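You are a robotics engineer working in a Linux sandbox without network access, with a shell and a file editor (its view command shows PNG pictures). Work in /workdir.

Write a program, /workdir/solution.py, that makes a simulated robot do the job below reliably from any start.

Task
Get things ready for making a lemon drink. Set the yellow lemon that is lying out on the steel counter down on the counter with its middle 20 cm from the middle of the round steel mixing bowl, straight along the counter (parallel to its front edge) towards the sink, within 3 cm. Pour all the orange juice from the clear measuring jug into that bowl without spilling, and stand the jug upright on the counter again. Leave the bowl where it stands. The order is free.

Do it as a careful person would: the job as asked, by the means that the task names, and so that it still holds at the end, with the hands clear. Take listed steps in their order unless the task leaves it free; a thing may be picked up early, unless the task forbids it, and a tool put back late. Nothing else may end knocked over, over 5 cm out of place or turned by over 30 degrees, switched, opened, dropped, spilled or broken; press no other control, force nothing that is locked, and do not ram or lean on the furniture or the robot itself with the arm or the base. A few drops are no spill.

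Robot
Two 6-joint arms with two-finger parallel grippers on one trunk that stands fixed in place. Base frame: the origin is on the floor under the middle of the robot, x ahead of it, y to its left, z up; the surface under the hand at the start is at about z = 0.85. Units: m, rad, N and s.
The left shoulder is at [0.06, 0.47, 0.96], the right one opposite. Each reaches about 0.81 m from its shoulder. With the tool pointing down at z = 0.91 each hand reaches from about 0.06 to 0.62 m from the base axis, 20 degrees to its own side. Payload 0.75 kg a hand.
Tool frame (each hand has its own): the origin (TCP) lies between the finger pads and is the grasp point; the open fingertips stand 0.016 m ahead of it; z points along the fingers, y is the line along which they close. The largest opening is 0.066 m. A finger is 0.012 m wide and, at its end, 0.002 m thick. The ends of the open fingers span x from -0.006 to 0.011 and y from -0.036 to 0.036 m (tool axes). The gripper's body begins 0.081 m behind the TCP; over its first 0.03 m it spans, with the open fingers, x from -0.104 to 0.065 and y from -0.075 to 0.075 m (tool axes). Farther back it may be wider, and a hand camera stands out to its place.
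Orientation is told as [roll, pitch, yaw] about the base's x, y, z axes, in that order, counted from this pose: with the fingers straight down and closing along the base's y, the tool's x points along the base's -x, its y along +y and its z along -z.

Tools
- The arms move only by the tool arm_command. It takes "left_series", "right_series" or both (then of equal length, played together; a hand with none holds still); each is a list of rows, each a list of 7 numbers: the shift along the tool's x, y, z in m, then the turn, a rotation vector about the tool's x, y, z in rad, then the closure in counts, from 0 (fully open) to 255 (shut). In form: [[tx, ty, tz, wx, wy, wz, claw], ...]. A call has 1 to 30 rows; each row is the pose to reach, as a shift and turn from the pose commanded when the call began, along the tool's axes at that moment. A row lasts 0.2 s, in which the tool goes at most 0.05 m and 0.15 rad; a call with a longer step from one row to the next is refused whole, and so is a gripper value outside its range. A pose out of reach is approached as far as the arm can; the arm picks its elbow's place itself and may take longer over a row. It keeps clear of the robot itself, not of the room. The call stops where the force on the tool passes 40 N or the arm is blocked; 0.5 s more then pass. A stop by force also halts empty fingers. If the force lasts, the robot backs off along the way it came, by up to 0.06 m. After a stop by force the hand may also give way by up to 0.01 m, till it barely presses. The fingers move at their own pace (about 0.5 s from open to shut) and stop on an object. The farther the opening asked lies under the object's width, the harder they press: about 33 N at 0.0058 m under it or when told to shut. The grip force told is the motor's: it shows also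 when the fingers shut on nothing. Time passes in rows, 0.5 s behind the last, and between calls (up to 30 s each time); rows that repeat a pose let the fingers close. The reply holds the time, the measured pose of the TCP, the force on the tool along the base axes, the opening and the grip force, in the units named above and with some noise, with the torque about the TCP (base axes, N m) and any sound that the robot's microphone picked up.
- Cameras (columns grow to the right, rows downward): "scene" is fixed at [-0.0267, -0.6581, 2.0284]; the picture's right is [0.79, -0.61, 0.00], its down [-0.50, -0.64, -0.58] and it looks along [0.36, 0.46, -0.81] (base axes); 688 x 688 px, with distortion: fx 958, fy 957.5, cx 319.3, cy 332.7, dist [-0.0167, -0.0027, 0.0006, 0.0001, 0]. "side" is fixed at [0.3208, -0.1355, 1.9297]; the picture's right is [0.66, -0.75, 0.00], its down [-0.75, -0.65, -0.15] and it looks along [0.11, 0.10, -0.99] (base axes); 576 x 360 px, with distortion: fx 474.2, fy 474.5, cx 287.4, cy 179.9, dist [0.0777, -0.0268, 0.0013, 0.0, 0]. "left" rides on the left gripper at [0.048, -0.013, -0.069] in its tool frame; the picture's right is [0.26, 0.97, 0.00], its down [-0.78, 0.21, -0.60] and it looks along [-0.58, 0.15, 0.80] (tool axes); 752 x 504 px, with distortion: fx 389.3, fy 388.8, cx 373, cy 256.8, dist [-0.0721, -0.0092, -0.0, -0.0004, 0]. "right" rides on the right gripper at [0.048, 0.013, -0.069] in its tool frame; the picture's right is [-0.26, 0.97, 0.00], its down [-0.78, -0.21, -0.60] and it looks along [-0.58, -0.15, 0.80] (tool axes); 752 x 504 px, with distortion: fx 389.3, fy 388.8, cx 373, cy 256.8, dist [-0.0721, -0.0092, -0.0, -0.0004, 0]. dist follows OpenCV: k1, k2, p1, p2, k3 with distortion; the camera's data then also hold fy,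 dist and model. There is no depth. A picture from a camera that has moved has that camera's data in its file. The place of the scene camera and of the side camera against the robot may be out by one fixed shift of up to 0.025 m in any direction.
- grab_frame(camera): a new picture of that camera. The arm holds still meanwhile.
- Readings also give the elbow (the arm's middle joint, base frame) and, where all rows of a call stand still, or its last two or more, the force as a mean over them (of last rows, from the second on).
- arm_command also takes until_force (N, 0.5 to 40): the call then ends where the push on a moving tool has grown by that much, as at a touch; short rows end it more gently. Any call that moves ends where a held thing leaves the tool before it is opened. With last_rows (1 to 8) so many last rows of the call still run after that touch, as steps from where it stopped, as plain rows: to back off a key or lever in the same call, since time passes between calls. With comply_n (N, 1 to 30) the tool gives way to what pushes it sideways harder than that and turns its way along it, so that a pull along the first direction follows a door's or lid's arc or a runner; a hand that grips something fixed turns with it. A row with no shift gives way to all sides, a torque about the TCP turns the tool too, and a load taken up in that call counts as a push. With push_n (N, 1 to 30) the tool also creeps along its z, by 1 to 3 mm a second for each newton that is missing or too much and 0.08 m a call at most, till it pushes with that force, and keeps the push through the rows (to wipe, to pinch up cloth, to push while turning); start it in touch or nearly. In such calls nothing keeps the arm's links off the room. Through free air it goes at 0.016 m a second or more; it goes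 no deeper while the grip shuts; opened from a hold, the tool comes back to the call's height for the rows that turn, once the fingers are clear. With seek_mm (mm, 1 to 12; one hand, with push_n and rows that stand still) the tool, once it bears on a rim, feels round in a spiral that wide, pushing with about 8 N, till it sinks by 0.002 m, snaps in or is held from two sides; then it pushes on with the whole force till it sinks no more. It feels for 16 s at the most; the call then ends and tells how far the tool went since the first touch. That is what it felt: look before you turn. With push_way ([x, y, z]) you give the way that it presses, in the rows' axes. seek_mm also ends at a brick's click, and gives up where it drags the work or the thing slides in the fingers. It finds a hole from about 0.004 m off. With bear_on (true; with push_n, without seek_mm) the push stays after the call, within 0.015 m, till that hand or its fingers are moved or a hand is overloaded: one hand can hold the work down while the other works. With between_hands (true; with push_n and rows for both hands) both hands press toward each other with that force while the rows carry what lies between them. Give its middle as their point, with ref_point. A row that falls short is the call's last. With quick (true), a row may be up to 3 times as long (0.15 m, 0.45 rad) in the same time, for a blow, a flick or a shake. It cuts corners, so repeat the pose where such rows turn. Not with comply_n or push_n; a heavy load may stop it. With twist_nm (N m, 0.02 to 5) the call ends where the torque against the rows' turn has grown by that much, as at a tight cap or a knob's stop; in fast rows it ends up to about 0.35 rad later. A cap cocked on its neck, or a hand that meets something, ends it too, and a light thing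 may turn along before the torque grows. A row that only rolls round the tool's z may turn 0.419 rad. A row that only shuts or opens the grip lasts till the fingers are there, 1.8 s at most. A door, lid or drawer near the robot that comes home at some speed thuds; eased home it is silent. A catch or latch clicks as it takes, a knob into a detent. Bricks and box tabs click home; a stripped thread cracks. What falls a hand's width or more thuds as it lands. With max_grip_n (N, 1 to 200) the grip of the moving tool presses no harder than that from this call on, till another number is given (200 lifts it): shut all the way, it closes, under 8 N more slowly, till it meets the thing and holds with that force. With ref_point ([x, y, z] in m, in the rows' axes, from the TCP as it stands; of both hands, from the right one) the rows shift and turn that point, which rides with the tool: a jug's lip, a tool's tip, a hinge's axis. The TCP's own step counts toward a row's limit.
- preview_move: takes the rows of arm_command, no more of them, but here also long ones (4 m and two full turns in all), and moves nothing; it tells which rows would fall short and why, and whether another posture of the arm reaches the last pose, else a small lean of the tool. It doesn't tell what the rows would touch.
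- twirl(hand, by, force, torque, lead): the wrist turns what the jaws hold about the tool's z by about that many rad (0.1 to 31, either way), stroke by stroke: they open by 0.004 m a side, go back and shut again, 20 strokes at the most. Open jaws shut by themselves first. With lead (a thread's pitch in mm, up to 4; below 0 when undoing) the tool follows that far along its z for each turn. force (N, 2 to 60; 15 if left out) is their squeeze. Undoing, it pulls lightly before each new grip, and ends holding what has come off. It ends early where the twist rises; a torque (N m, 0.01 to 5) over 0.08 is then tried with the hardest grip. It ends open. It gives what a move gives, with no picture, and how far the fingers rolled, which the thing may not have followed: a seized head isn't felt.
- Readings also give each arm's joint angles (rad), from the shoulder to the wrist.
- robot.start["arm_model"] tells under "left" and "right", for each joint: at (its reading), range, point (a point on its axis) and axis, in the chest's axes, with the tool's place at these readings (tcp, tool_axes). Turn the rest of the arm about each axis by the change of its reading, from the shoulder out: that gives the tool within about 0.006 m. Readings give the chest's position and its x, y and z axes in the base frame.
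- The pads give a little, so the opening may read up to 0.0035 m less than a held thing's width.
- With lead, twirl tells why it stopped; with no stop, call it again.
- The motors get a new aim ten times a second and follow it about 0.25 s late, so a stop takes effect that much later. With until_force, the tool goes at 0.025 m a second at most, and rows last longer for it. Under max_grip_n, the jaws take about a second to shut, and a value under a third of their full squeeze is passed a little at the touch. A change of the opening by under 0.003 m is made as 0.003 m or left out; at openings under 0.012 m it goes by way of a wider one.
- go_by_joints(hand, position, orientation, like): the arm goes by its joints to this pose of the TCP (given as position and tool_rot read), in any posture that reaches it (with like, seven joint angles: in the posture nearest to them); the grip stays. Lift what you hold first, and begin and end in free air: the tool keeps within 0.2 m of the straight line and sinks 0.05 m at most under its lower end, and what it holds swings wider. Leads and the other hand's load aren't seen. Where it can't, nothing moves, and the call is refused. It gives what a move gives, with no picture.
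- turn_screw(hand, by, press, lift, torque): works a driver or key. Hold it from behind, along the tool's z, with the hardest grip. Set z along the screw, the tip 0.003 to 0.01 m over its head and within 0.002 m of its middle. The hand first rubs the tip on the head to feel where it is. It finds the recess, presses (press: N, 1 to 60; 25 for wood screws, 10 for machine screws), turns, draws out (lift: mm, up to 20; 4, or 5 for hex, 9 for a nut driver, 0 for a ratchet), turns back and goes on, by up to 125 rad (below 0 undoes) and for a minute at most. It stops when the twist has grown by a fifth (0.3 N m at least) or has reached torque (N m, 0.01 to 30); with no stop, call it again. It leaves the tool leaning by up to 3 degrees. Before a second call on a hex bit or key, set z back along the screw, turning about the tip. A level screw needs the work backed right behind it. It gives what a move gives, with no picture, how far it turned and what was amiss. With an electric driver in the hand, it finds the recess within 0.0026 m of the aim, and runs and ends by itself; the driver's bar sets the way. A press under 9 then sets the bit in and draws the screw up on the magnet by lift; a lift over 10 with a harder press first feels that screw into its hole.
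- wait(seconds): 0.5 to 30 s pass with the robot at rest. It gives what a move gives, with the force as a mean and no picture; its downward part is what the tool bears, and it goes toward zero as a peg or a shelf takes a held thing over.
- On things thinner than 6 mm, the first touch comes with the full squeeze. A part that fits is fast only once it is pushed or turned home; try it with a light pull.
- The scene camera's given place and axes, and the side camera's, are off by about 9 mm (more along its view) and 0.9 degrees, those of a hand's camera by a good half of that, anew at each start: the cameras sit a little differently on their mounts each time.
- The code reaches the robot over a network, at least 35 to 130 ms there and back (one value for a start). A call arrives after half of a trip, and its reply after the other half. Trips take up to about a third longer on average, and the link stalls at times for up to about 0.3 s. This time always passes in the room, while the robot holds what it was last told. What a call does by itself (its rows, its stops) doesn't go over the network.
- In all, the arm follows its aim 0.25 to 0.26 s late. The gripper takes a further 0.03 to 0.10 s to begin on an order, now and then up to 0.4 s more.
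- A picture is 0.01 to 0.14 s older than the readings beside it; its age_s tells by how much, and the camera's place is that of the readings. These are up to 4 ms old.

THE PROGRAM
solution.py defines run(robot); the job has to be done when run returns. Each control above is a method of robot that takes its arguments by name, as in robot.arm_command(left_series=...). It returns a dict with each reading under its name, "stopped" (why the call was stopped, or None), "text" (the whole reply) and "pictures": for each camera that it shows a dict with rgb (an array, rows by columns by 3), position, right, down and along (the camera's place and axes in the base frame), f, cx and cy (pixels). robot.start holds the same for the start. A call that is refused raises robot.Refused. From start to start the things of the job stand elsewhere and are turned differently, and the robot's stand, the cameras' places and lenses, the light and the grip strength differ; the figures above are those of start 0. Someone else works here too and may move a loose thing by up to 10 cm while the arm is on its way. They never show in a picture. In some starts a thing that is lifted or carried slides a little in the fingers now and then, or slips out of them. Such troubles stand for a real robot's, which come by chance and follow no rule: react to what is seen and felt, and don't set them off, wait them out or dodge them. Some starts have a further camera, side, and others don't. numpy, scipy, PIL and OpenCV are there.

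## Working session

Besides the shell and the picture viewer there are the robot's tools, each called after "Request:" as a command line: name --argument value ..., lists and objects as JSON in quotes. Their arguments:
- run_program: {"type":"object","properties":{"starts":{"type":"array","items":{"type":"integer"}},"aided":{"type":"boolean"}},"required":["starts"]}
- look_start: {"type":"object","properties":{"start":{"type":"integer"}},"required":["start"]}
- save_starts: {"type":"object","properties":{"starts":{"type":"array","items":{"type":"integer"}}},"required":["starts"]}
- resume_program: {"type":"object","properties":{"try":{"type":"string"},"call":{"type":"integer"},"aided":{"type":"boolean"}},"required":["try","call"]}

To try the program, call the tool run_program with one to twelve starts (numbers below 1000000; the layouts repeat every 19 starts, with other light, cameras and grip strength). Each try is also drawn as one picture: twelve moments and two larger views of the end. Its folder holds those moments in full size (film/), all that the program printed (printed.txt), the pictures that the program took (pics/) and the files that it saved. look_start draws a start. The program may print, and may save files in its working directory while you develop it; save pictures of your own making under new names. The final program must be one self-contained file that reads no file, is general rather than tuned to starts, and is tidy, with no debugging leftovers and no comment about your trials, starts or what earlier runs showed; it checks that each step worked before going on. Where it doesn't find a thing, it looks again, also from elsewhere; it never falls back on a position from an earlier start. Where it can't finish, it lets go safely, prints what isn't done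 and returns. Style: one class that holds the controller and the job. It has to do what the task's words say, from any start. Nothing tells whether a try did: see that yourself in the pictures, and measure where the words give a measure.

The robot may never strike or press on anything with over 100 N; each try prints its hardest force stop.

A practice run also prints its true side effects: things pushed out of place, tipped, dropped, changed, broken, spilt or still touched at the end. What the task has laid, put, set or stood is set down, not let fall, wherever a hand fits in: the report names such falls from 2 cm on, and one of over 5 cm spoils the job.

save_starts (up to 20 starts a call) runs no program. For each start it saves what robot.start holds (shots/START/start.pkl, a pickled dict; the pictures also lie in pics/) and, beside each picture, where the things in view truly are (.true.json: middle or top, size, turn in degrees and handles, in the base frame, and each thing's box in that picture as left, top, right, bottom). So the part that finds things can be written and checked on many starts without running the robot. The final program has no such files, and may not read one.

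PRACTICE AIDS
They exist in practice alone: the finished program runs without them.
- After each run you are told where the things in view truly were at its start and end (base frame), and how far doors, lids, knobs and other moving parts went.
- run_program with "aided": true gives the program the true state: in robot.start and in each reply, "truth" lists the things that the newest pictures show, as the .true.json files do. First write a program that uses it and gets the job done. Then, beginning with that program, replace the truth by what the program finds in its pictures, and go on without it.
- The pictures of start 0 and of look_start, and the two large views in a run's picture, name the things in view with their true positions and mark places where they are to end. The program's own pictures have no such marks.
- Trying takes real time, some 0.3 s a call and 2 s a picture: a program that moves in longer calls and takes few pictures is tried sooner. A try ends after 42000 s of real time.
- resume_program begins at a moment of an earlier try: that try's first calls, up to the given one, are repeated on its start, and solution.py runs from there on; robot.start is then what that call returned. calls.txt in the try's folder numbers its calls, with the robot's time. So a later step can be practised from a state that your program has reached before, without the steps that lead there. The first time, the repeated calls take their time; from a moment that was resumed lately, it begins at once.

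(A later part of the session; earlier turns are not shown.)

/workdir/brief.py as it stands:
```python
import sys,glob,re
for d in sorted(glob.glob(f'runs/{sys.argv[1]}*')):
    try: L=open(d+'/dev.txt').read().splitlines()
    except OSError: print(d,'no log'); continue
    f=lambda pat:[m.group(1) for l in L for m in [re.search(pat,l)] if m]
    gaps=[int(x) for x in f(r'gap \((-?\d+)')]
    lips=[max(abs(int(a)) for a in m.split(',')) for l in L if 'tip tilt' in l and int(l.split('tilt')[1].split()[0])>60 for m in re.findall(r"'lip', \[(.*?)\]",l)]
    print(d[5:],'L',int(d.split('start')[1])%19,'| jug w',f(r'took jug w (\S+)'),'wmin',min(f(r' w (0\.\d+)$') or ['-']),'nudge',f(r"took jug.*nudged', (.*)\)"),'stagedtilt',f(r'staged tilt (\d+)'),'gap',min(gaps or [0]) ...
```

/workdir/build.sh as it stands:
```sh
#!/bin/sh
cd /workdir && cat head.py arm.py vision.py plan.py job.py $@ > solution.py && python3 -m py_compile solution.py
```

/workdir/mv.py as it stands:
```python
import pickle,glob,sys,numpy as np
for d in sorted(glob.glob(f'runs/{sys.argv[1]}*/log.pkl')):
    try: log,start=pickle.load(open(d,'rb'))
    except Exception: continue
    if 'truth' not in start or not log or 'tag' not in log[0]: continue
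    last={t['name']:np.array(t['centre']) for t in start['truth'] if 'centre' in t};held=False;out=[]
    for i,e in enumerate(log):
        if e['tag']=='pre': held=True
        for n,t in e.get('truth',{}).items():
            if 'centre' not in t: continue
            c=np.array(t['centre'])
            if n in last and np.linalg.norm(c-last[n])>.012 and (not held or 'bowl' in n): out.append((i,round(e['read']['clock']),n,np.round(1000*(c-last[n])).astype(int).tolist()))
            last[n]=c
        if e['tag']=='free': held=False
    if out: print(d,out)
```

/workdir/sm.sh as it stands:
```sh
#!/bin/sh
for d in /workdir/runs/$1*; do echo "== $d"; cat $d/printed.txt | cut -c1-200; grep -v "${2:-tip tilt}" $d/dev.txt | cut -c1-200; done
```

Request:
run_program --starts '[124,125,126,127,128,129,130,131,132,121,117]' --aided true

```text
start 124: the program ran to its end; ended at 277 s after 130 calls; force stops 0; side effects: none; picture: runs/028_start124/film.png
truly, at the start (base frame, m): lemon middle [0.337, -0.041, 0.878], turned -166.0 degrees; steel counter top top [0.625, -0.33, 0.85], turned -90.0 degrees; printed measuring jug middle [0.334, -0.268, 0.922], turned -59.0 degrees; steel mixing bowl middle [0.485, 0.189, 0.912], turned -90.0 degrees; nail brush middle [0.56, -0.4, 0.867], turned -102.0 degrees; dish brush middle [0.57, -0.59, 0.87], turned -86.0 degrees; scouring pad middle [0.6, 0.47, 0.855]
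truly, at the end (base frame, m): lemon middle [0.497, -0.012, 0.878], turned -136.0 degrees; steel counter top top [0.625, -0.33, 0.85], turned -90.0 degrees; printed measuring jug middle [0.332, -0.256, 0.922], turned -59.0 degrees; steel mixing bowl middle [0.485, 0.189, 0.912], turned -90.0 degrees; scouring pad middle [0.6, 0.47, 0.855]
truly, parts that move: fridge power switch turns from -9 (shut) to 9 (open) degrees: 9 at the start, 9 to 9 on the way, 9 at the end; fridge thermostat dial turns from -60 (shut) to 60 (open) degrees: 0 at the start, 0 to 0 on the way, 0 at the end; first fridge door turns from 0 (shut) to 105 (open) degrees: 0 at the start, 0 to 0 on the way, 0 at the end; kitchen scale tare button slides from 0 (shut) to 2 (open) mm: -0 at the start, -0 to -0 on the way, -0 at the end
   STOP 73.4 stopped in row 13 (right hand): the held thing left the tool; the commanded pose is now the measured one clock: 73.4 left_position: [0.3007, 0.4702, 1.1586] left_tool_rot: [0.0, 0.004, 0.0] left_ft_force: [-0.4, -0.4, 0.4] left_wrist_torque: [-0.01, -0.02, -0.03] left_gripper_width: 0.066 left_grasp_force: 0.0 left_joint angles: [-0.002, -0.337, 0.0, 1.583, 0.0, 1.901, -0.002] left_elbow: [0.0171, 0.47
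pour_juice: what the hand holds has slid too far

start 125: the program ran to its end; ended at 212 s after 111 calls; force stops 0; side effects: none; picture: runs/028_start125/film.png
truly, at the start (base frame, m): lemon middle [0.356, -0.099, 0.878], turned 106.0 degrees; steel counter top top [0.625, -0.38, 0.85], turned -90.0 degrees; printed measuring jug middle [0.465, -0.29, 0.922], turned 12.0 degrees; steel mixing bowl middle [0.478, 0.142, 0.912], turned -90.0 degrees; nail brush middle [0.548, -0.45, 0.867], turned -102.0 degrees; scouring pad middle [0.6, 0.42, 0.855]; dish brush middle [0.558, -0.64, 0.87], turned -86.0 degrees
truly, at the end (base frame, m): lemon middle [0.479, -0.057, 0.878], turned 43.0 degrees; steel counter top top [0.625, -0.38, 0.85], turned -90.0 degrees; printed measuring jug middle [0.465, -0.275, 0.922], turned -18.0 degrees; steel mixing bowl middle [0.478, 0.142, 0.912], turned -90.0 degrees; scouring pad middle [0.6, 0.42, 0.855]
truly, parts that move: sanitiser bottle trigger turns from 0 (shut) to 20 (open) degrees: -0 at the start, -0 to -0 on the way, -0 at the end; kitchen scale tare button slides from 0 (shut) to 2 (open) mm: -0 at the start, -0 to -0 on the way, -0 at the end; first fridge door turns from 0 (shut) to 105 (open) degrees: 0 at the start, 0 to 0 on the way, 0 at the end

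start 126: the program ran to its end; ended at 218 s after 111 calls; force stops 0; side effects: none; picture: runs/028_start126/film.png
truly, at the start (base frame, m): lemon middle [0.394, -0.043, 0.878], turned -72.0 degrees; steel counter top top [0.625, -0.33, 0.85], turned -90.0 degrees; printed measuring jug middle [0.39, -0.253, 0.922], turned 73.0 degrees; steel mixing bowl middle [0.459, 0.213, 0.912], turned -90.0 degrees; nail brush middle [0.56, -0.388, 0.867], turned -102.0 degrees; dish brush middle [0.57, -0.578, 0.87], turned -86.0 degrees; scouring pad middle [0.6, 0.47, 0.855]
truly, at the end (base frame, m): lemon middle [0.461, 0.014, 0.878], turned -140.0 degrees; steel counter top top [0.625, -0.33, 0.85], turned -90.0 degrees; printed measuring jug middle [0.391, -0.254, 0.922], turned 72.0 degrees; steel mixing bowl middle [0.459, 0.213, 0.912], turned -90.0 degrees; scouring pad middle [0.6, 0.47, 0.855]
truly, parts that move: kitchen scale tare button slides from 0 (shut) to 2 (open) mm: -0 at the start, -0 to -0 on the way, -0 at the end

start 127: the program ran to its end; ended at 286 s after 135 calls; force stops 0; side effects: none; picture: runs/028_start127/film.png
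truly, at the start (base frame, m): lemon middle [0.392, -0.129, 0.878], turned -69.0 degrees; steel counter top top [0.625, -0.43, 0.85], turned -90.0 degrees; printed measuring jug middle [0.492, -0.309, 0.922], turned -71.0 degrees; steel mixing bowl middle [0.466, 0.1, 0.912], turned -90.0 degrees; scouring pad middle [0.6, 0.37, 0.855]
truly, at the end (base frame, m): lemon middle [0.476, -0.099, 0.878], turned 50.0 degrees; steel counter top top [0.625, -0.43, 0.85], turned -90.0 degrees; printed measuring jug middle [0.456, -0.325, 0.922], turned -44.0 degrees; steel mixing bowl middle [0.466, 0.1, 0.912], turned -90.0 degrees; scouring pad middle [0.6, 0.37, 0.855]
truly, parts that move: kitchen scale tare button slides from 0 (shut) to 2 (open) mm: -0 at the start, -0 to -0 on the way, -0 at the end; fridge power switch turns from -9 (shut) to 9 (open) degrees: 9 at the start, 9 to 9 on the way, 9 at the end; fridge thermostat dial turns from -60 (shut) to 60 (open) degrees: 0 at the start, 0 to 0 on the way, 0 at the end; first fridge door turns from 0 (shut) to 105 (open) degrees: 0 at the start, 0 to 0 on the way, 0 at the end

start 128: the program ran to its end; ended at 296 s after 134 calls; force stops 0; side effects: none; picture: runs/028_start128/film.png
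truly, at the start (base frame, m): lemon middle [0.435, -0.147, 0.878], turned -115.0 degrees; steel counter top top [0.675, -0.43, 0.85], turned -90.0 degrees; printed measuring jug middle [0.422, -0.371, 0.922], turned 122.0 degrees; steel mixing bowl middle [0.506, 0.096, 0.912], turned -90.0 degrees
truly, at the end (base frame, m): lemon middle [0.512, -0.107, 0.878], turned -135.0 degrees; steel counter top top [0.675, -0.43, 0.85], turned -90.0 degrees; printed measuring jug middle [0.423, -0.374, 0.922], turned 143.0 degrees; steel mixing bowl middle [0.506, 0.096, 0.912], turned -90.0 degrees
truly, parts that move: fridge power switch turns from -9 (shut) to 9 (open) degrees: 9 at the start, 9 to 9 on the way, 9 at the end; kitchen scale tare button slides from 0 (shut) to 2 (open) mm: -0 at the start, -0 to -0 on the way, -0 at the end; first fridge door turns from 0 (shut) to 105 (open) degrees: 0 at the start, 0 to 0 on the way, 0 at the end; fridge thermostat dial turns from -60 (shut) to 60 (open) degrees: 0 at the start, 0 to 0 on the way, 0 at the end
pour_juice: the jug stands awkwardly for the wrist

start 129: the program ran to its end; ended at 207 s after 101 calls; force stops 0; side effects: none; picture: runs/028_start129/film.png
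truly, at the start (base frame, m): lemon middle [0.35, -0.047, 0.878], turned -50.0 degrees; steel counter top top [0.675, -0.33, 0.85], turned -90.0 degrees; printed measuring jug middle [0.446, -0.242, 0.922], turned 169.0 degrees; steel mixing bowl middle [0.503, 0.174, 0.912], turned -90.0 degrees; nail brush middle [0.597, -0.4, 0.867], turned -102.0 degrees; dish brush middle [0.607, -0.59, 0.87], turned -86.0 degrees
truly, at the end (base frame, m): lemon middle [0.504, -0.028, 0.878], turned -127.0 degrees; steel counter top top [0.675, -0.33, 0.85], turned -90.0 degrees; printed measuring jug middle [0.453, -0.244, 0.922], turned 174.0 degrees; steel mixing bowl middle [0.503, 0.174, 0.912], turned -90.0 degrees
truly, parts that move: fridge power switch turns from -9 (shut) to 9 (open) degrees: 9 at the start, 9 to 9 on the way, 9 at the end; fridge thermostat dial turns from -60 (shut) to 60 (open) degrees: 0 at the start, 0 to 0 on the way, 0 at the end; first fridge door turns from 0 (shut) to 105 (open) degrees: 0 at the start, 0 to 0 on the way, 0 at the end; kitchen scale tare button slides from 0 (shut) to 2 (open) mm: -0 at the start, -0 to -0 on the way, -0 at the end

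start 130: the program ran to its end; ended at 201 s after 95 calls; force stops 0; side effects: none; picture: runs/028_start130/film.png
truly, at the start (base frame, m): lemon middle [0.439, -0.035, 0.878], turned -61.0 degrees; steel counter top top [0.675, -0.33, 0.85], turned -90.0 degrees; printed measuring jug middle [0.419, -0.177, 0.922], turned 168.0 degrees; steel mixing bowl middle [0.518, 0.207, 0.912], turned -90.0 degrees; nail brush middle [0.626, -0.4, 0.867], turned -102.0 degrees
truly, at the end (base frame, m): lemon middle [0.52, 0.012, 0.878], turned -123.0 degrees; steel counter top top [0.675, -0.33, 0.85], turned -90.0 degrees; printed measuring jug middle [0.443, -0.24, 0.922], turned 167.0 degrees; steel mixing bowl middle [0.518, 0.207, 0.912], turned -90.0 degrees
truly, parts that move: fridge power switch turns from -9 (shut) to 9 (open) degrees: 9 at the start, 9 to 9 on the way, 9 at the end; kitchen scale tare button slides from 0 (shut) to 2 (open) mm: -0 at the start, -0 to -0 on the way, -0 at the end; fridge thermostat dial turns from -60 (shut) to 60 (open) degrees: 0 at the start, 0 to 0 on the way, 0 at the end; first fridge door turns from 0 (shut) to 105 (open) degrees: 0 at the start, 0 to 0 on the way, 0 at the end

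start 131: the program ran to its end; ended at 237 s after 131 calls; force stops 0; side effects: none; picture: runs/028_start131/film.png
truly, at the start (base frame, m): lemon middle [0.389, -0.1, 0.878], turned -90.0 degrees; steel counter top top [0.675, -0.43, 0.85], turned -90.0 degrees; printed measuring jug middle [0.451, -0.426, 0.922], turned -114.0 degrees; steel mixing bowl middle [0.502, 0.101, 0.912], turned -90.0 degrees
truly, at the end (base frame, m): lemon middle [0.506, -0.09, 0.878], turned -129.0 degrees; steel counter top top [0.675, -0.43, 0.85], turned -90.0 degrees; printed measuring jug middle [0.454, -0.422, 0.922], turned -113.0 degrees; steel mixing bowl middle [0.502, 0.101, 0.912], turned -90.0 degrees
truly, parts that move: kitchen scale tare button slides from 0 (shut) to 2 (open) mm: -0 at the start, -0 to -0 on the way, -0 at the end; fridge thermostat dial turns from -60 (shut) to 60 (open) degrees: 0 at the start, 0 to 0 on the way, 0 at the end; first fridge door turns from 0 (shut) to 105 (open) degrees: 0 at the start, 0 to 0 on the way, 0 at the end

start 132: the program ran to its end; ended at 212 s after 100 calls; force stops 0; side effects: none; picture: runs/028_start132/film.png
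truly, at the start (base frame, m): lemon middle [0.304, -0.05, 0.878], turned -90.0 degrees; steel counter top top [0.625, -0.38, 0.85], turned -90.0 degrees; printed measuring jug middle [0.374, -0.369, 0.922], turned 93.0 degrees; steel mixing bowl middle [0.465, 0.17, 0.912], turned -90.0 degrees; nail brush middle [0.544, -0.45, 0.867], turned -102.0 degrees; scouring pad middle [0.6, 0.42, 0.855]; dish brush middle [0.554, -0.64, 0.87], turned -86.0 degrees
truly, at the end (base frame, m): lemon middle [0.46, -0.019, 0.878], turned -135.0 degrees; steel counter top top [0.625, -0.38, 0.85], turned -90.0 degrees; printed measuring jug middle [0.375, -0.377, 0.922], turned 95.0 degrees; steel mixing bowl middle [0.465, 0.17, 0.912], turned -90.0 degrees; scouring pad middle [0.6, 0.42, 0.855]
truly, parts that move: fridge power switch turns from -9 (shut) to 9 (open) degrees: 9 at the start, 9 to 9 on the way, 9 at the end; fridge thermostat dial turns from -60 (shut) to 60 (open) degrees: 0 at the start, 0 to 0 on the way, 0 at the end; first fridge door turns from 0 (shut) to 105 (open) degrees: 0 at the start, 0 to 0 on the way, 0 at the end; kitchen scale tare button slides from 0 (shut) to 2 (open) mm: -0 at the start, -0 to -0 on the way, -0 at the end

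start 121: the program ran to its end; ended at 201 s after 104 calls; force stops 0; side effects: none; picture: runs/028_start121/film.png
truly, at the start (base frame, m): lemon middle [0.349, -0.094, 0.878], turned -27.0 degrees; steel counter top top [0.625, -0.38, 0.85], turned -90.0 degrees; printed measuring jug middle [0.412, -0.388, 0.922], turned -56.0 degrees; steel mixing bowl middle [0.481, 0.197, 0.912], turned -90.0 degrees; nail brush middle [0.55, -0.45, 0.867], turned -102.0 degrees; scouring pad middle [0.6, 0.42, 0.855]; dish brush middle [0.56, -0.64, 0.87], turned -86.0 degrees
truly, at the end (base frame, m): lemon middle [0.482, -0.007, 0.878], turned 43.0 degrees; steel counter top top [0.625, -0.38, 0.85], turned -90.0 degrees; printed measuring jug middle [0.401, -0.39, 0.922], turned -66.0 degrees; steel mixing bowl middle [0.481, 0.197, 0.912], turned -90.0 degrees; scouring pad middle [0.6, 0.42, 0.855]
truly, parts that move: kitchen scale tare button slides from 0 (shut) to 2 (open) mm: -0 at the start, -0 to -0 on the way, -0 at the end; sanitiser bottle trigger turns from 0 (shut) to 20 (open) degrees: -0 at the start, -0 to -0 on the way, -0 at the end; fridge thermostat dial turns from -60 (shut) to 60 (open) degrees: 0 at the start, 0 to 0 on the way, 0 at the end

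start 117: the program ran to its end; ended at 194 s after 97 calls; force stops 0; side effects: none; picture: runs/028_start117/film.png
truly, at the start (base frame, m): lemon middle [0.329, -0.076, 0.878], turned -178.0 degrees; steel counter top top [0.625, -0.38, 0.85], turned -90.0 degrees; printed measuring jug middle [0.454, -0.226, 0.922], turned -79.0 degrees; steel mixing bowl middle [0.473, 0.159, 0.912], turned -90.0 degrees; nail brush middle [0.56, -0.45, 0.867], turned -102.0 degrees; scouring pad middle [0.6, 0.42, 0.855]; dish brush middle [0.57, -0.64, 0.87], turned -86.0 degrees
truly, at the end (base frame, m): lemon middle [0.475, -0.042, 0.878], turned -140.0 degrees; steel counter top top [0.625, -0.38, 0.85], turned -90.0 degrees; printed measuring jug middle [0.462, -0.25, 0.922], turned -81.0 degrees; steel mixing bowl middle [0.473, 0.159, 0.912], turned -90.0 degrees; scouring pad middle [0.6, 0.42, 0.855]
truly, parts that move: kitchen scale tare button slides from 0 (shut) to 2 (open) mm: -0 at the start, -0 to -0 on the way, -0 at the end; first fridge door turns from 0 (shut) to 105 (open) degrees: 0 at the start, 0 to 0 on the way, 0 at the end
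```

```bash
cd /workdir && python3 brief.py 028 && sh sm.sh 028_start131 && sh sm.sh 028_start128 && grep -h "\] jug \[" runs/028*/dev.txt | sed 's/.*level//' | tr '\n' ' '; python3 mv.py 028
```

```text
028_start117 L 3 | jug w ['0.0096'] wmin 0.0093 nudge ['[0, 0, 1], 0'] stagedtilt ['9'] gap 52 lip 44 downtilt ['2'] | rates 0.31 0.29 | lem ['[0, 0, 0]'] ['[2, -1]'] [] ['fmax 34 cpu 59']
028_start121 L 7 | jug w ['0.0096'] wmin 0.0084 nudge ['[0, 0, 0], 0'] stagedtilt ['9'] gap 32 lip 37 downtilt ['4'] | rates 0.30 0.4 | lem ['[-1, -2, 1]'] ['[1, -4]'] [] ['fmax 33 cpu 57']
028_start124 L 10 | jug w ['0.0095', '0.0097'] wmin 0.0092 nudge ['[-1, 3, 1], 0', '[-1, 2, 1], 0'] stagedtilt ['8'] gap 38 lip 38 downtilt ['1', '4'] | rates 0.25 0.27 | lem ['[0, 1, 1]'] ['[12, -1]'] ['FAILED pour_juice', 'REGAIN [ -1. -46. 158.  73.  32. -88.]'] ['fmax 31 cpu 101']
028_start125 L 11 | jug w ['0.0095'] wmin 0.0095 nudge ['[-1, 0, 0], 0'] stagedtilt ['14'] gap 44 lip 38 downtilt ['18'] | rates 0.40 0.42 | lem ['[-3, 0, 1]'] ['[1, 1]'] [] ['fmax 33 cpu 56']
028_start126 L 12 | jug w ['0.0087'] wmin 0.0084 nudge ['[0, 1, 1], 1'] stagedtilt ['8'] gap 36 lip 44 downtilt ['2'] | rates 0.30 0.23 | lem ['[-1, 0, 1]'] ['[2, 1]'] [] ['fmax 32 cpu 69']
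028_start127 L 13 | jug w ['0.0027', '0.0101'] wmin 0.0094 nudge ['[-6, 6, 1], 9', '[4, 0, 1], 0'] stagedtilt ['7'] gap 45 lip 52 downtilt ['0', '3'] | rates 0.32 0.34 | lem ['[0, 0, 1]'] ['[10, 1]'] ['TURN JUG for plan_pour'] ['fmax 34 cpu 107']
028_start128 L 14 | jug w ['0.004', '0.0091'] wmin 0.0086 nudge ['[-3, -1, 0], -1', '[1, 0, 1], -1'] stagedtilt ['11'] gap 51 lip 36 downtilt ['1', '1'] | rates 0.33 0.26 | lem ['[3, -1, 1]'] ['[6, -3]'] ['FAILED pour_juice', 'TURN JUG for plan_pour'] ['fmax 31 cpu 122']
028_start129 L 15 | jug w ['0.0097'] wmin 0.0081 nudge ['[-1, 0, 1], 0'] stagedtilt ['10'] gap 50 lip 64 downtilt ['3'] | rates 0.39 0.3 | lem ['[1, 1, 1]'] ['[1, -2]'] [] ['fmax 30 cpu 66']
028_start130 L 16 | jug w ['0.009'] wmin 0.0088 nudge ['[0, 0, 0], 0'] stagedtilt ['9'] gap 45 lip 44 downtilt ['2'] | rates 0.36 0.23 | lem ['[1, 1, 1]'] ['[2, 5]'] [] ['fmax 32 cpu 67']
028_start131 L 17 | jug w ['0.0097'] wmin 0.0093 nudge ['[1, 2, 1], 0'] stagedtilt ['5'] gap 33 lip 11 downtilt ['4'] | rates 0.18 0.2 | lem ['[-1, -1, 1]', '[-1, 0, 0]'] ['[4, 9]'] [] ['fmax 32 cpu 67']
028_start132 L 18 | jug w ['0.0096'] wmin 0.0093 nudge ['[1, 1, 0], 0'] stagedtilt ['10'] gap 40 lip 36 downtilt ['4'] | rates 0.36 0.3 | lem ['[-3, 0, 1]'] ['[-5, 11]'] [] ['fmax 29 cpu 76']
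== /workdir/runs/028_start131
[4]   track bowl_shape #0 rate 0.40 shift [-1, -19, 2] rot [-2.4 -2.5 -0.9]
[4] bowl [0.497 0.11  0.85 ] mount [-1, 1, 2] 0.52 shifts {'scene': [-14, -6, 0]} ('err', [-5, 9])
[14]   jug_in #1 match 0.42 level 0.027
[14] jug [ 0.462 -0.407  0.851] -111 level 0.0265 ('err', [5, 7, 1], 3)
[19]   track filled_jug_shape #2 rate 0.38 shift [4, -12, 8] rot [-3.5 -0.7 -2. ]
[32]   track filled #3 rate 0.22 shift(tool) [1, -1, -5] n 3
[46]   track filled #4 rate 0.18 shift(tool) [4, -1, -2] n 6
[55]   track filled #5 rate 0.27 shift(tool) [-1, 0, 0] n 12
[62]   pre-shut jug [0, 0, 0] 0 handle in read tool [3, -8, 3]
[65] took jug w 0.0097 q [-120.   42.  142.] dip 25 twist [3.6 0.6 0. ] ('nudged', [1, 2, 1], 0)
[76]    staged tilt 5 read 0 centre true-read [10, 2, 0] gap (56, 'lipz', 198, 'lip', [-73, -117]) trail [0, 3, 8] F 21 w 0.0101
[76] tip span 0.571 bowl [0.497 0.111 0.85 ]
[118] stand shift [0, 0, 0] 0
[132]   down printed measuring jug [0.45, -0.427, 0.924] tilt 4 foot 0.846 trail [-1, 0, 0]
[137]   free [([0.389, -0.1, 0.878], -90.0, 0), ([0.454, -0.422, 0.922], -113.0, 0)]
[142]   jug_in #18 match 0.41 level 0.000
[142] jug [ 0.463 -0.402  0.851] -109 level 0.0 ('err', [4, 8, 1], 4)
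[146] lemon [ 0.38  -0.085  0.879] miss {'scene': [-114, 11]} ('true miss', [-113, -1], 'tilt', 0)
[146] take lemon bearing -242 dip 55
[155]   lemon_near #19 ([7, -25, -1], 97, 0.25)
[158]   lemon_near #20 ([-1, 2, -1], 98, 0.23)
[160]   lemon_near #21 ([0, 1, 0], 100, 0.25)
[168] took lemon w 0.0559 12.1 ('nudged', [-1, -1, 1], 'tcp-lemon', [0, -8, 0])
[179]   down lemon [0.505, -0.114, 0.879] tilt 5 foot 0.847 trail [-1, 0, 1]
[183]   free [([0.503, -0.114, 0.878], -100.0, 0), ([0.454, -0.422, 0.922], -113.0, 0)]
[189] lemon [ 0.501 -0.131  0.879] miss {'scene': [-10, -23]} ('true miss', [1, -15], 'tilt', 0)
[191] lemon [ 0.501 -0.131  0.879] miss {'scene': [-9, -24]} ('true miss', [1, -15], 'tilt', 0)
[191] take lemon bearing 77 dip 65
[199]   lemon_near #26 ([-5, 11, -3], 84, 0.33)
[206]   lemon_near #27 ([3, 4, -1], 87, 0.25)
[209]   lemon_near #28 ([0, 0, 0], 87, 0.2)
[214] took lemon w 0.0536 12.9 ('nudged', [-1, 0, 0], 'tcp-lemon', [-2, -3, 1])
[224]   down lemon [0.513, -0.093, 0.88] tilt 11 foot 0.843 trail [-2, -1, 0]
[229]   free [([0.506, -0.09, 0.878], -129.0, 25), ([0.454, -0.422, 0.922], -113.0, 0)]
[235] lemon [ 0.504 -0.088  0.879] miss {'scene': [-1, 2]} ('true miss', [4, 9], 'tilt', 25)
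[237] END fmax 32 cpu 67
== /workdir/runs/028_start128
pour_juice: the jug stands awkwardly for the wrist
[4]   track bowl_shape #0 rate 0.39 shift [15, 8, 1] rot [-4.1 -5.3 -0.7]
[4] bowl [0.506 0.109 0.85 ] mount [0, 0, -3] 0.45 shifts {'scene': [-14, 32, 0]} ('err', [0, 13])
[13]   jug_in #1 match 0.45 level 0.029
[13] jug [ 0.437 -0.382  0.85 ] 124 level 0.029 ('err', [8, 1, 0], 2)
[18]   track filled_jug_shape #2 rate 0.45 shift [-9, -23, -7] rot [-6.  -1.2  0.2]
[18] FAILED pour_juice
[29] lemon [ 0.435 -0.136  0.879] miss {'scene': [-72, -45]} ('true miss', [-71, -43], 'tilt', 0)
[29] take lemon bearing 65 dip 65
[36]   lemon_near #3 ([4, -15, -11], 67, 0.3)
[40]   lemon_near #4 ([-5, 3, 0], 72, 0.26)
[43]   lemon_near #5 ([-3, 2, 2], 71, 0.26)
[49] took lemon w 0.0523 14.6 ('nudged', [3, -1, 1], 'tcp-lemon', [-6, 3, -6])
[58]   down lemon [0.512, -0.108, 0.879] tilt 1 foot 0.849 trail [-2, -1, 0]
[62]   free [([0.512, -0.107, 0.878], -135.0, 0), ([0.422, -0.371, 0.922], 122.0, 0)]
[68] lemon [ 0.506 -0.102  0.879] miss {'scene': [3, -3]} ('true miss', [6, -3], 'tilt', 0)
[71]   jug_in #10 match 0.47 level 0.029
[71] jug [ 0.436 -0.383  0.851] 124 level 0.0285 ('err', [7, 0, 1], 2)
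[71] TURN JUG for plan_pour
[79]   track filled_jug_shape #11 rate 0.33 shift [18, -6, 19] rot [-4.6 -4.2  1.1]
[94]   track filled #12 rate 0.46 shift(tool) [-7, -13, 1] n 12
[106]   track filled #13 rate 0.42 shift(tool) [-2, 3, -5] n 12
[119]   track filled #14 rate 0.45 shift(tool) [3, -2, 16] n 11
[131]   pre-shut jug [0, 0, 0] 0 handle in read tool [95, 28, 21]
[133] took jug w 0.004 q [-6. 69. 93.] dip 90 twist [4.6 4.3 0. ] ('nudged', [-3, -1, 0], -1)
[142]   down printed measuring jug [0.425, -0.374, 0.923] tilt 1 foot 0.849 trail [-1, -1, 0]
[146]   free [([0.512, -0.107, 0.878], -135.0, 0), ([0.424, -0.376, 0.922], 144.0, 0)]
[150]   jug_in #19 match 0.45 level 0.029
[150] jug [ 0.441 -0.384  0.851] 145 level 0.029 ('err', [6, 0, 1], 1)
[155]   track filled_jug_shape #20 rate 0.45 shift [-20, -19, -19] rot [-5.7  0.7  2. ]
[168]   track filled #21 rate 0.39 shift(tool) [0, 7, 9] n 12
[187]   track filled #22 rate 0.37 shift(tool) [-3, -2, 1] n 12
[199]   track filled #23 rate 0.40 shift(tool) [-3, 0, 0] n 12
[207]   pre-shut jug [0, 0, 0] 0 handle in read tool [-6, -16, -6]
[209] took jug w 0.0091 q [  84.   37. -121.] dip 32 twist [ 5.7 -0.6  0. ] ('nudged', [1, 0, 1], -1)
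[222]    staged tilt 11 read 1 centre true-read [1, -13, -11] gap (51, 'lipz', 176, 'lip', [-99, -121]) trail [0, 3, 11] F 19 w 0.009
[222] tip span 0.572 bowl [0.504 0.101 0.85 ]
[265] stand shift [0, 0, 0] 0
[280]   down printed measuring jug [0.423, -0.375, 0.923] tilt 1 foot 0.849 trail [0, -2, 0]
[285]   free [([0.512, -0.107, 0.878], -135.0, 0), ([0.423, -0.374, 0.922], 143.0, 0)]
[289]   jug_in #36 match 0.45 level 0.000
[289] jug [ 0.437 -0.381  0.849] 144 level 0.0 ('err', [3, 1, -1], 1)
[294] lemon [ 0.506 -0.102  0.879] miss {'scene': [3, -3]} ('true miss', [6, -3], 'tilt', 0)
[296] END fmax 31 cpu 122
 0.0295 ('err', [1, 1, 2], -3)  0.0 ('err', [2, 0, 3], -4)  0.0285 ('err', [4, -1, -1], 0)  0.0 ('err', [6, 0, -3], 0)  0.026 ('err', [9, 1, -1], 2)  0.026 ('err', [7, 1, 1], 3)  0.0 ('err', [2, 0, 1], 3)  0.029 ('err', [3, -3, 0], -1)  0.0 ('err', [-1, -3, 0], -1)  0.029 ('err', [4, 1, 2], 2)  0.0 ('err', [2, 2, 1], 2)  0.028 ('err', [4, -4, 2], -6)  0.028 ('err', [1, -3, 2], -5)  0.0 ('err', [2, -4, 2], -5)  0.029 ('err', [8, 1, 0], 2)  0.0285 ('err', [7, 0, 1], 2)  0.029 ('err', [6, 0, 1], 1)  0.0 ('err', [3, 1, -1], 1)  0.027 ('err', [2, 9, 3], 4)  0.0 ('err', [1, 9, 3], 4)  0.024 ('err', [2, 6, 3], 1)  0.0 ('err', [-2, 6, 3], 1)  0.0265 ('err', [5, 7, 1], 3)  0.0 ('err', [4, 8, 1], 4)  0.0235 ('err', [3, 0, 0], 1)  0.0 ('err', [2, -2, -1], 1) 
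```

```bash
cd /workdir && cat build.sh && ./build.sh && wc -l solution.py && awk 'length>120' solution.py | wc -l && python3 -c "import ast;ast.parse(open('solution.py').read())" && cat solution.py | sed -n 1,330p
```

```text
#!/bin/sh
cd /workdir && cat head.py arm.py vision.py plan.py job.py $@ > solution.py && python3 -m py_compile solution.py
1308 solution.py
0
"""Pour the orange juice into the mixing bowl and lay the lemon 20 cm beside it.

The right arm does the work. Things are found by fitting the outlines of their
shapes to the pictures: coarsely in the fixed cameras, closely in the hand's.
A pose is a pair of a place and a matrix whose columns are its axes.
"""
import itertools

import cv2
import numpy as np
from scipy.spatial.transform import Rotation

UP = np.array([0.0, 0.0, 1.0])
FLAT = np.array([1.0, 1.0, 0.0])
SHIFT_X, SHIFT_Y, SHIFT_Z, TURN_X, TURN_Y, TURN_Z = np.eye(6)

# The counter runs along y. Small things may lie anywhere on it, tall ones stand along its back.
COUNTER_Z = 0.85
TO_SINK = np.array([0.0, -1.0, 0.0])
WORK_AREA = ((0.22, 0.72), (-0.62, 0.40))
STANDING_ROOM = ((0.39, 0.45), (-0.44, 0.0))
LOW_CLUTTER, HIGH_CLUTTER, CLUTTER_X = 0.04, 0.28, 0.68

BOWL_RADIUS, BOWL_HEIGHT = 0.129, 0.125
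LEMON_HALF_LENGTH, LEMON_RADIUS = 0.040, 0.0287
LEMON_GAP, LEMON_TOLERANCE = 0.20, 0.03

# The jug's frame lies in the middle of its foot, with x towards the handle.
JUG_HEIGHT, JUG_FOOT_RADIUS, JUG_RIM_RADIUS = 0.145, 0.050, 0.060
JUG_LIP = np.array([-0.071, 0.0, 0.1448])
JUG_POINTS = np.array([(radius * np.cos(angle), radius * np.sin(angle), height)
                       for radius, height in ((JUG_FOOT_RADIUS, 0.0), (-JUG_LIP[0], JUG_HEIGHT))
                       for angle in np.linspace(0, 2 * np.pi, 12, endpoint=False)])
HANDLE_X, HANDLE_TOP, HANDLE_END, HANDLE_BEND = 0.0943, 0.134, 0.034, 0.016
HANDLE_HALF_WIDTH, HANDLE_HALF_THICKNESS = 0.0114, 0.0052
HANDLE_GRIP = np.array([HANDLE_X, 0.0, 0.095])

TOOL_DOWN = np.diag([-1.0, 1.0, -1.0])
UPPER_ARM, FOREARM, HAND, ELBOW_OFFSET = 0.3058, 0.30, 0.20, 0.196
MAX_SPAN = 0.597
FULL_OPENING = 0.066
# The outline of one open fingertip in the tool's frame.
FINGER = np.array([[0.0111, 0.0416, 0.0004], [0.0074, 0.034, 0.0184],
                   [-0.002, 0.033, 0.0161], [-0.0089, 0.0348, -0.0029]])
# Corners of the hand behind its fingertips: finger roots, rail, what stands out to both sides, wrist.
HAND_POINTS = np.array(
    [(x, y, -0.055) for x in (-0.025, 0.025) for y in (-0.06, 0.06)]
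    + [(x, y, z) for x in (-0.035, 0.035) for y in (-0.075, 0.0, 0.075) for z in (-0.081, -0.125)]
    + [(-0.11, y, z) for y in (-0.03, 0.03) for z in (-0.081, -0.135)]
    + [(0.062, y, z) for y in (0.0, 0.026) for z in (-0.065, -0.095)]
    + [(x, y, z) for x in (-0.035, 0.035) for y in (-0.035, 0.035) for z in (-0.17, -0.22)])
WHOLE_HAND = np.vstack([HAND_POINTS, FINGER, FINGER * [1, -1, 1]])

# What the opening reads with each thing between the fingers.
HANDLE_WIDTHS, RIM_WIDTHS, LEMON_WIDTHS = (0.006, 0.014), (0.0015, 0.008), (0.045, 0.0645)
EMPTY_WIDTH = 0.001
JUG_STANDOFF, JUG_OPENING, JUG_SQUEEZE, GRIP_DEPTH = 0.10, 0.027, 20, -0.001
WHOLE_JUG_MATCH, PART_JUG_MATCH = 0.25, 0.17
SET_DOWN_PUSH = 0.012
POUR_GAP, FULL_TILT = 0.035, 116
LEMON_LIFT, LEMON_SQUEEZE = 0.035, 15
ROUNDS = 8


def turn(vector):
    return Rotation.from_rotvec(vector).as_matrix()


def turn_of(matrix):
    return Rotation.from_matrix(matrix).as_rotvec()


def about_y(angle):
    c, s = np.cos(angle), np.sin(angle)
    return np.array([[c, 0.0, s], [0.0, 1.0, 0.0], [-s, 0.0, c]])


def about_z(angle):
    c, s = np.cos(angle), np.sin(angle)
    return np.array([[c, -s, 0.0], [s, c, 0.0], [0.0, 0.0, 1.0]])


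def unit(vector):
    return vector / (np.linalg.norm(vector, axis=-1, keepdims=True) + 1e-12)


def heading(vector):
    return float(np.arctan2(vector[1], vector[0]))


def towards(angle):
    return np.array([np.cos(angle), np.sin(angle), 0.0])


def dip_of(pose):
    return float(np.arctan2(-pose[1][2, 2], -pose[1][2, 0]))


def apart(a, b):
    return float(np.linalg.norm((a - b)[:2]))


def inside(place, area):
    return all(low <= value <= high for value, (low, high) in zip(place, area))


def raised(pose, lift):
    return pose[0] + lift * UP, pose[1]


def drawn_back(pose, distance):
    return pose[0] - distance * pose[1][:, 2], pose[1]


def turned(pose, pivot, rotation):
    return pivot + rotation @ (pose[0] - pivot), rotation @ pose[1]


def tool_for(thing, hold):
    """The tool's pose that puts a held thing in a pose; hold is the thing's pose in the tool's frame."""
    axes = thing[1] @ hold[1].T
    return thing[0] - axes @ hold[0], axes


def tightness(gap):
    return np.inf if gap < 0.01 else 4 * max(1 - gap / 0.04, 0.0) ** 2


def cheapest(options):
    """Of (cost, plan) pairs the one that costs least; its plan is None if none is possible."""
    cost, plan = min(options, key=lambda option: option[0], default=(np.inf, None))
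    return cost, plan if np.isfinite(cost) else None


def ranked(options):
    return sorted((option for option in options if np.isfinite(option[0])), key=lambda option: option[0])


def steps(reach, step):
    return np.linspace(-reach, reach, 2 * int(round(reach / step)) + 1)


def grid(*ranges):
    """Moves (three shifts, three turns) from one (way, values) pair for each dimension."""
    ways = np.array([way for way, _ in ranges], float)
    return np.array(list(itertools.product(*(values for _, values in ranges)))) @ ways


def ring(radius, height, angles):
    return np.stack([radius * np.cos(angles), radius * np.sin(angles), height + 0 * angles], -1)


def pieces(points):
    return np.stack([points[:-1], points[1:]], 1)


def halved(outline):
    middles = outline.mean(1)
    return np.vstack([np.stack([outline[:, 0], middles], 1), np.stack([middles, outline[:, 1]], 1)])


def line(start, end, count):
    return pieces(np.linspace(start, end, count + 1))


class LemonDrink:
    """The arm's controller, its eyes and the job. A step that fails raises RuntimeError."""

    def __init__(self, robot):
        self.robot = robot
        self.state = robot.start
        model, pictures = robot.start["arm_model"]["right"], robot.start["pictures"]
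        self.shoulder = np.array(robot.start["chest position"]) + model["point"][1]
        self.limits = np.delete(model["range"], 2, 0)
        self.aim = place, axes = self.pose()
        self.opening = self.release = FULL_OPENING
        self.taken_at = None  # Where the hand took what it holds.
        self.adrift = False

        picture = pictures["right"]
        self.camera_axes = np.array([picture["right"], picture["down"], picture["along"]]) @ axes
        self.given_mount = self.mount = axes.T @ (picture["position"] - place)
        self.mount_rate = 0.3

        # For each fixed camera: where it last saw things, and how far that is from where the hand finds them.
        self.shifts = {name: np.zeros(3) for name in ("scene", "side") if name in pictures}
        self.seen_bowl, self.seen_lemon = {}, {}
        self.bowl = self.jug = self.lemon = None
        self.bowl_checked = self.jug_awkward = False
        self.level = 0.0
        self.drained = self.poured = False
        self.lemon_miss = np.inf

    # ----------------------------------------------------------- kinematics

    def pose(self):
        axes = Rotation.from_euler("xyz", self.state["right_tool_rot"]).as_matrix() @ TOOL_DOWN
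        return np.array(self.state["right_position"]), axes

    def is_at(self, pose, distance, angle):
        place, axes = self.pose()
        return np.linalg.norm(place - pose[0]) < distance and np.linalg.norm(turn_of(axes @ pose[1].T)) < angle

    @staticmethod
    def pointing(bearing, dip):
        """Tool axes that point along a bearing and dip below level; the fingers close level."""
        return about_z(bearing) @ about_y(np.pi / 2 + dip)

    def wrist(self, pose):
        return pose[0] - HAND * pose[1][:, 2] - self.shoulder

    def forward(self, joints):
        waist, shoulder, elbow, twist, bend, roll = joints
        upper = about_z(waist) @ about_y(shoulder + ELBOW_OFFSET)
        fore = about_z(waist) @ about_y(shoulder + elbow)
        axes = fore @ about_z(twist) @ about_y(bend) @ about_z(roll)
        return self.shoulder + UPPER_ARM * upper[:, 2] + FOREARM * fore[:, 2] + HAND * axes[:, 2], axes

    def inverse(self, pose):
        """Joint angles with the elbow up, for the pose or the nearest one in reach."""
        wrist = self.wrist(pose)
        span = min(max(np.linalg.norm(wrist), 0.02), UPPER_ARM + FOREARM - 1e-6)
        lean = np.arctan2(np.hypot(wrist[0], wrist[1]), wrist[2])
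        upper = lean - np.arccos((UPPER_ARM ** 2 + span ** 2 - FOREARM ** 2) / (2 * UPPER_ARM * span))
        fore = lean + np.arccos((FOREARM ** 2 + span ** 2 - UPPER_ARM ** 2) / (2 * FOREARM * span))
        rest = (about_z(heading(wrist)) @ about_y(fore)).T @ pose[1]
        return np.array([heading(wrist), upper - ELBOW_OFFSET, fore - upper + ELBOW_OFFSET,
                         heading(rest[:, 2]), np.arctan2(np.hypot(rest[0, 2], rest[1, 2]), rest[2, 2]),
                         np.arctan2(rest[2, 1], -rest[2, 0])])

    def joints(self):
        return np.delete(self.state["right_joint angles"], 2)

    def flipped(self):
        """Whether the wrist, in passing straight, has come to bend the other way."""
        return np.abs(self.joints() - self.inverse(self.aim)).max() > 0.8

    def strain(self, poses):
        """How awkward a path is for the joints: 0 is easy, infinity is impossible."""
        wrists = np.array([self.wrist(pose) for pose in poses])
        slack = MAX_SPAN - np.linalg.norm(wrists, axis=1).max()
        if slack < 0:
            return np.inf
        joints = np.array([self.inverse(pose) for pose in poses])
        spare = np.minimum(joints - self.limits[:, 0], self.limits[:, 1] - joints)
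        # The straighter the wrist, the less the hand has to turn to drive its twist or roll into a stop.
        wrist_room = joints[:, 4] * np.sin(np.minimum(spare[:, [3, 5]].min(1), np.pi / 2))
        margins = np.array([
            slack / 0.025,
            (np.linalg.norm(wrists[:, :2], axis=1).min() - 0.07) / 0.08,
            (spare.min() - 0.1) / 0.2,
            (wrist_room.min() - 0.11) / 0.2,
            (1.5 - np.abs(np.diff(joints, axis=0)).max(initial=0.0)) / 0.5])
        return np.inf if margins.min() < 0 else float((np.maximum(1 - margins, 0) ** 2).sum())

    def clearance(self, poses, ignore=None, floor=LOW_CLUTTER, body=HAND_POINTS):
        """The least gap between the hand, or another body, and the counter or what stands on it."""
        points = np.vstack([body @ axes.T + place for place, axes in poses])
        gaps = [points[:, 2] - COUNTER_Z - floor,
                np.maximum(CLUTTER_X - points[:, 0], points[:, 2] - COUNTER_Z - HIGH_CLUTTER)]
        posts = []
        if self.bowl is not None:
            posts.append((self.bowl, BOWL_RADIUS, BOWL_HEIGHT))
        if self.lemon is not None and ignore != "lemon":
            posts.append((self.lemon[0], LEMON_HALF_LENGTH, 2 * LEMON_RADIUS))
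        if self.jug is not None and ignore != "jug":
            place, axes = self.jug
            posts += [(place + x * axes[:, 0], radius, JUG_HEIGHT)
                      for x, radius in ((0.0, JUG_RIM_RADIUS), (-0.05, 0.024), (0.08, 0.022))]
        for place, radius, height in posts:
            beside = np.linalg.norm((points - place)[:, :2], axis=1) - radius
            above = points[:, 2] - COUNTER_Z - height
            gaps.append(np.where((beside > 0) & (above > 0), np.hypot(beside, above),
                                 np.maximum(beside, above)))
        return float(min(gap.min() for gap in gaps))

    def cost(self, poses, ignore=None, floor=LOW_CLUTTER):
        return self.strain(poses) + tightness(self.clearance(poses, ignore, floor))

    # --------------------------------------------------------------- moving

    @staticmethod
    def between(start, end, step=0.03, swing=0.1):
        """Poses on the straight way from one pose to another, without the first."""
        shift, spin = end[0] - start[0], turn_of(end[1] @ start[1].T)
        count = int(max(np.linalg.norm(shift) / step, np.linalg.norm(spin) / swing)) + 1
        return [(start[0] + shift * i / count, turn(spin * i / count) @ start[1])
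                for i in range(1, count + 1)]

    def swung(self, start, end):
        """Poses that turn about the vertical, the wrist on an arc round the shoulder."""
        arcs, leans = [], []
        for pose in (start, end):
            wrist = self.wrist(pose)
            aside = heading(about_z(-heading(wrist) - np.pi / 2) @ pose[1][:, 1])
            arcs.append([np.linalg.norm(wrist[:2]), wrist[2], heading(wrist), aside])
            leans.append(about_z(-heading(wrist) - aside) @ pose[1])
        change, spin = np.subtract(arcs[1], arcs[0]), turn_of(leans[1] @ leans[0].T)
        count = int(max(np.linalg.norm(end[0] - start[0]) / 0.016, abs(change[2:]).sum() / 0.07)) + 2
        poses = []
        for share in np.linspace(0, 1, count + 1):
            share -= np.sin(2 * np.pi * share) / (4 * np.pi)
            radius, height, azimuth, aside = arcs[0] + share * change
            axes = about_z(azimuth + aside) @ turn(share * spin) @ leans[0]
            poses.append((self.shoulder + radius * towards(azimuth) + height * UP + HAND * axes[:, 2], axes))
        return poses

    def play(self, poses, **options):
        """Command the poses, one a row. False if the arm was stopped on the way."""
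        poses = [pose for a, b in zip([self.aim] + poses, poses) for pose in self.between(a, b, 0.048, 0.145)]
        closure = int(round(255 * (1 - self.opening / FULL_OPENING)))
        for first in range(0, len(poses), 30):
            place, axes = self.aim
            part = poses[first:first + 30]
            rows = [[*(axes.T @ (p - place)).tolist(), *turn_of(axes.T @ a).tolist(), closure]
                    for p, a in part]
            self.state = self.robot.arm_command(right_series=rows, **options)
            followed = not self.state["stopped"] and self.is_at(part[-1], 0.08, 0.35)
            self.aim = part[-1] if followed else self.pose()
            self.adrift |= not followed
            if self.taken_at and self.state["right_gripper_width"] < EMPTY_WIDTH:
                self.taken_at = None
                raise RuntimeError("what the hand held has slipped out")
            if self.taken_at and "left the tool" in (self.state["stopped"] or ""):
                raise RuntimeError("what the hand holds has slid too far")
            if not followed:
                return False
        return True

    def move(self, poses):
```

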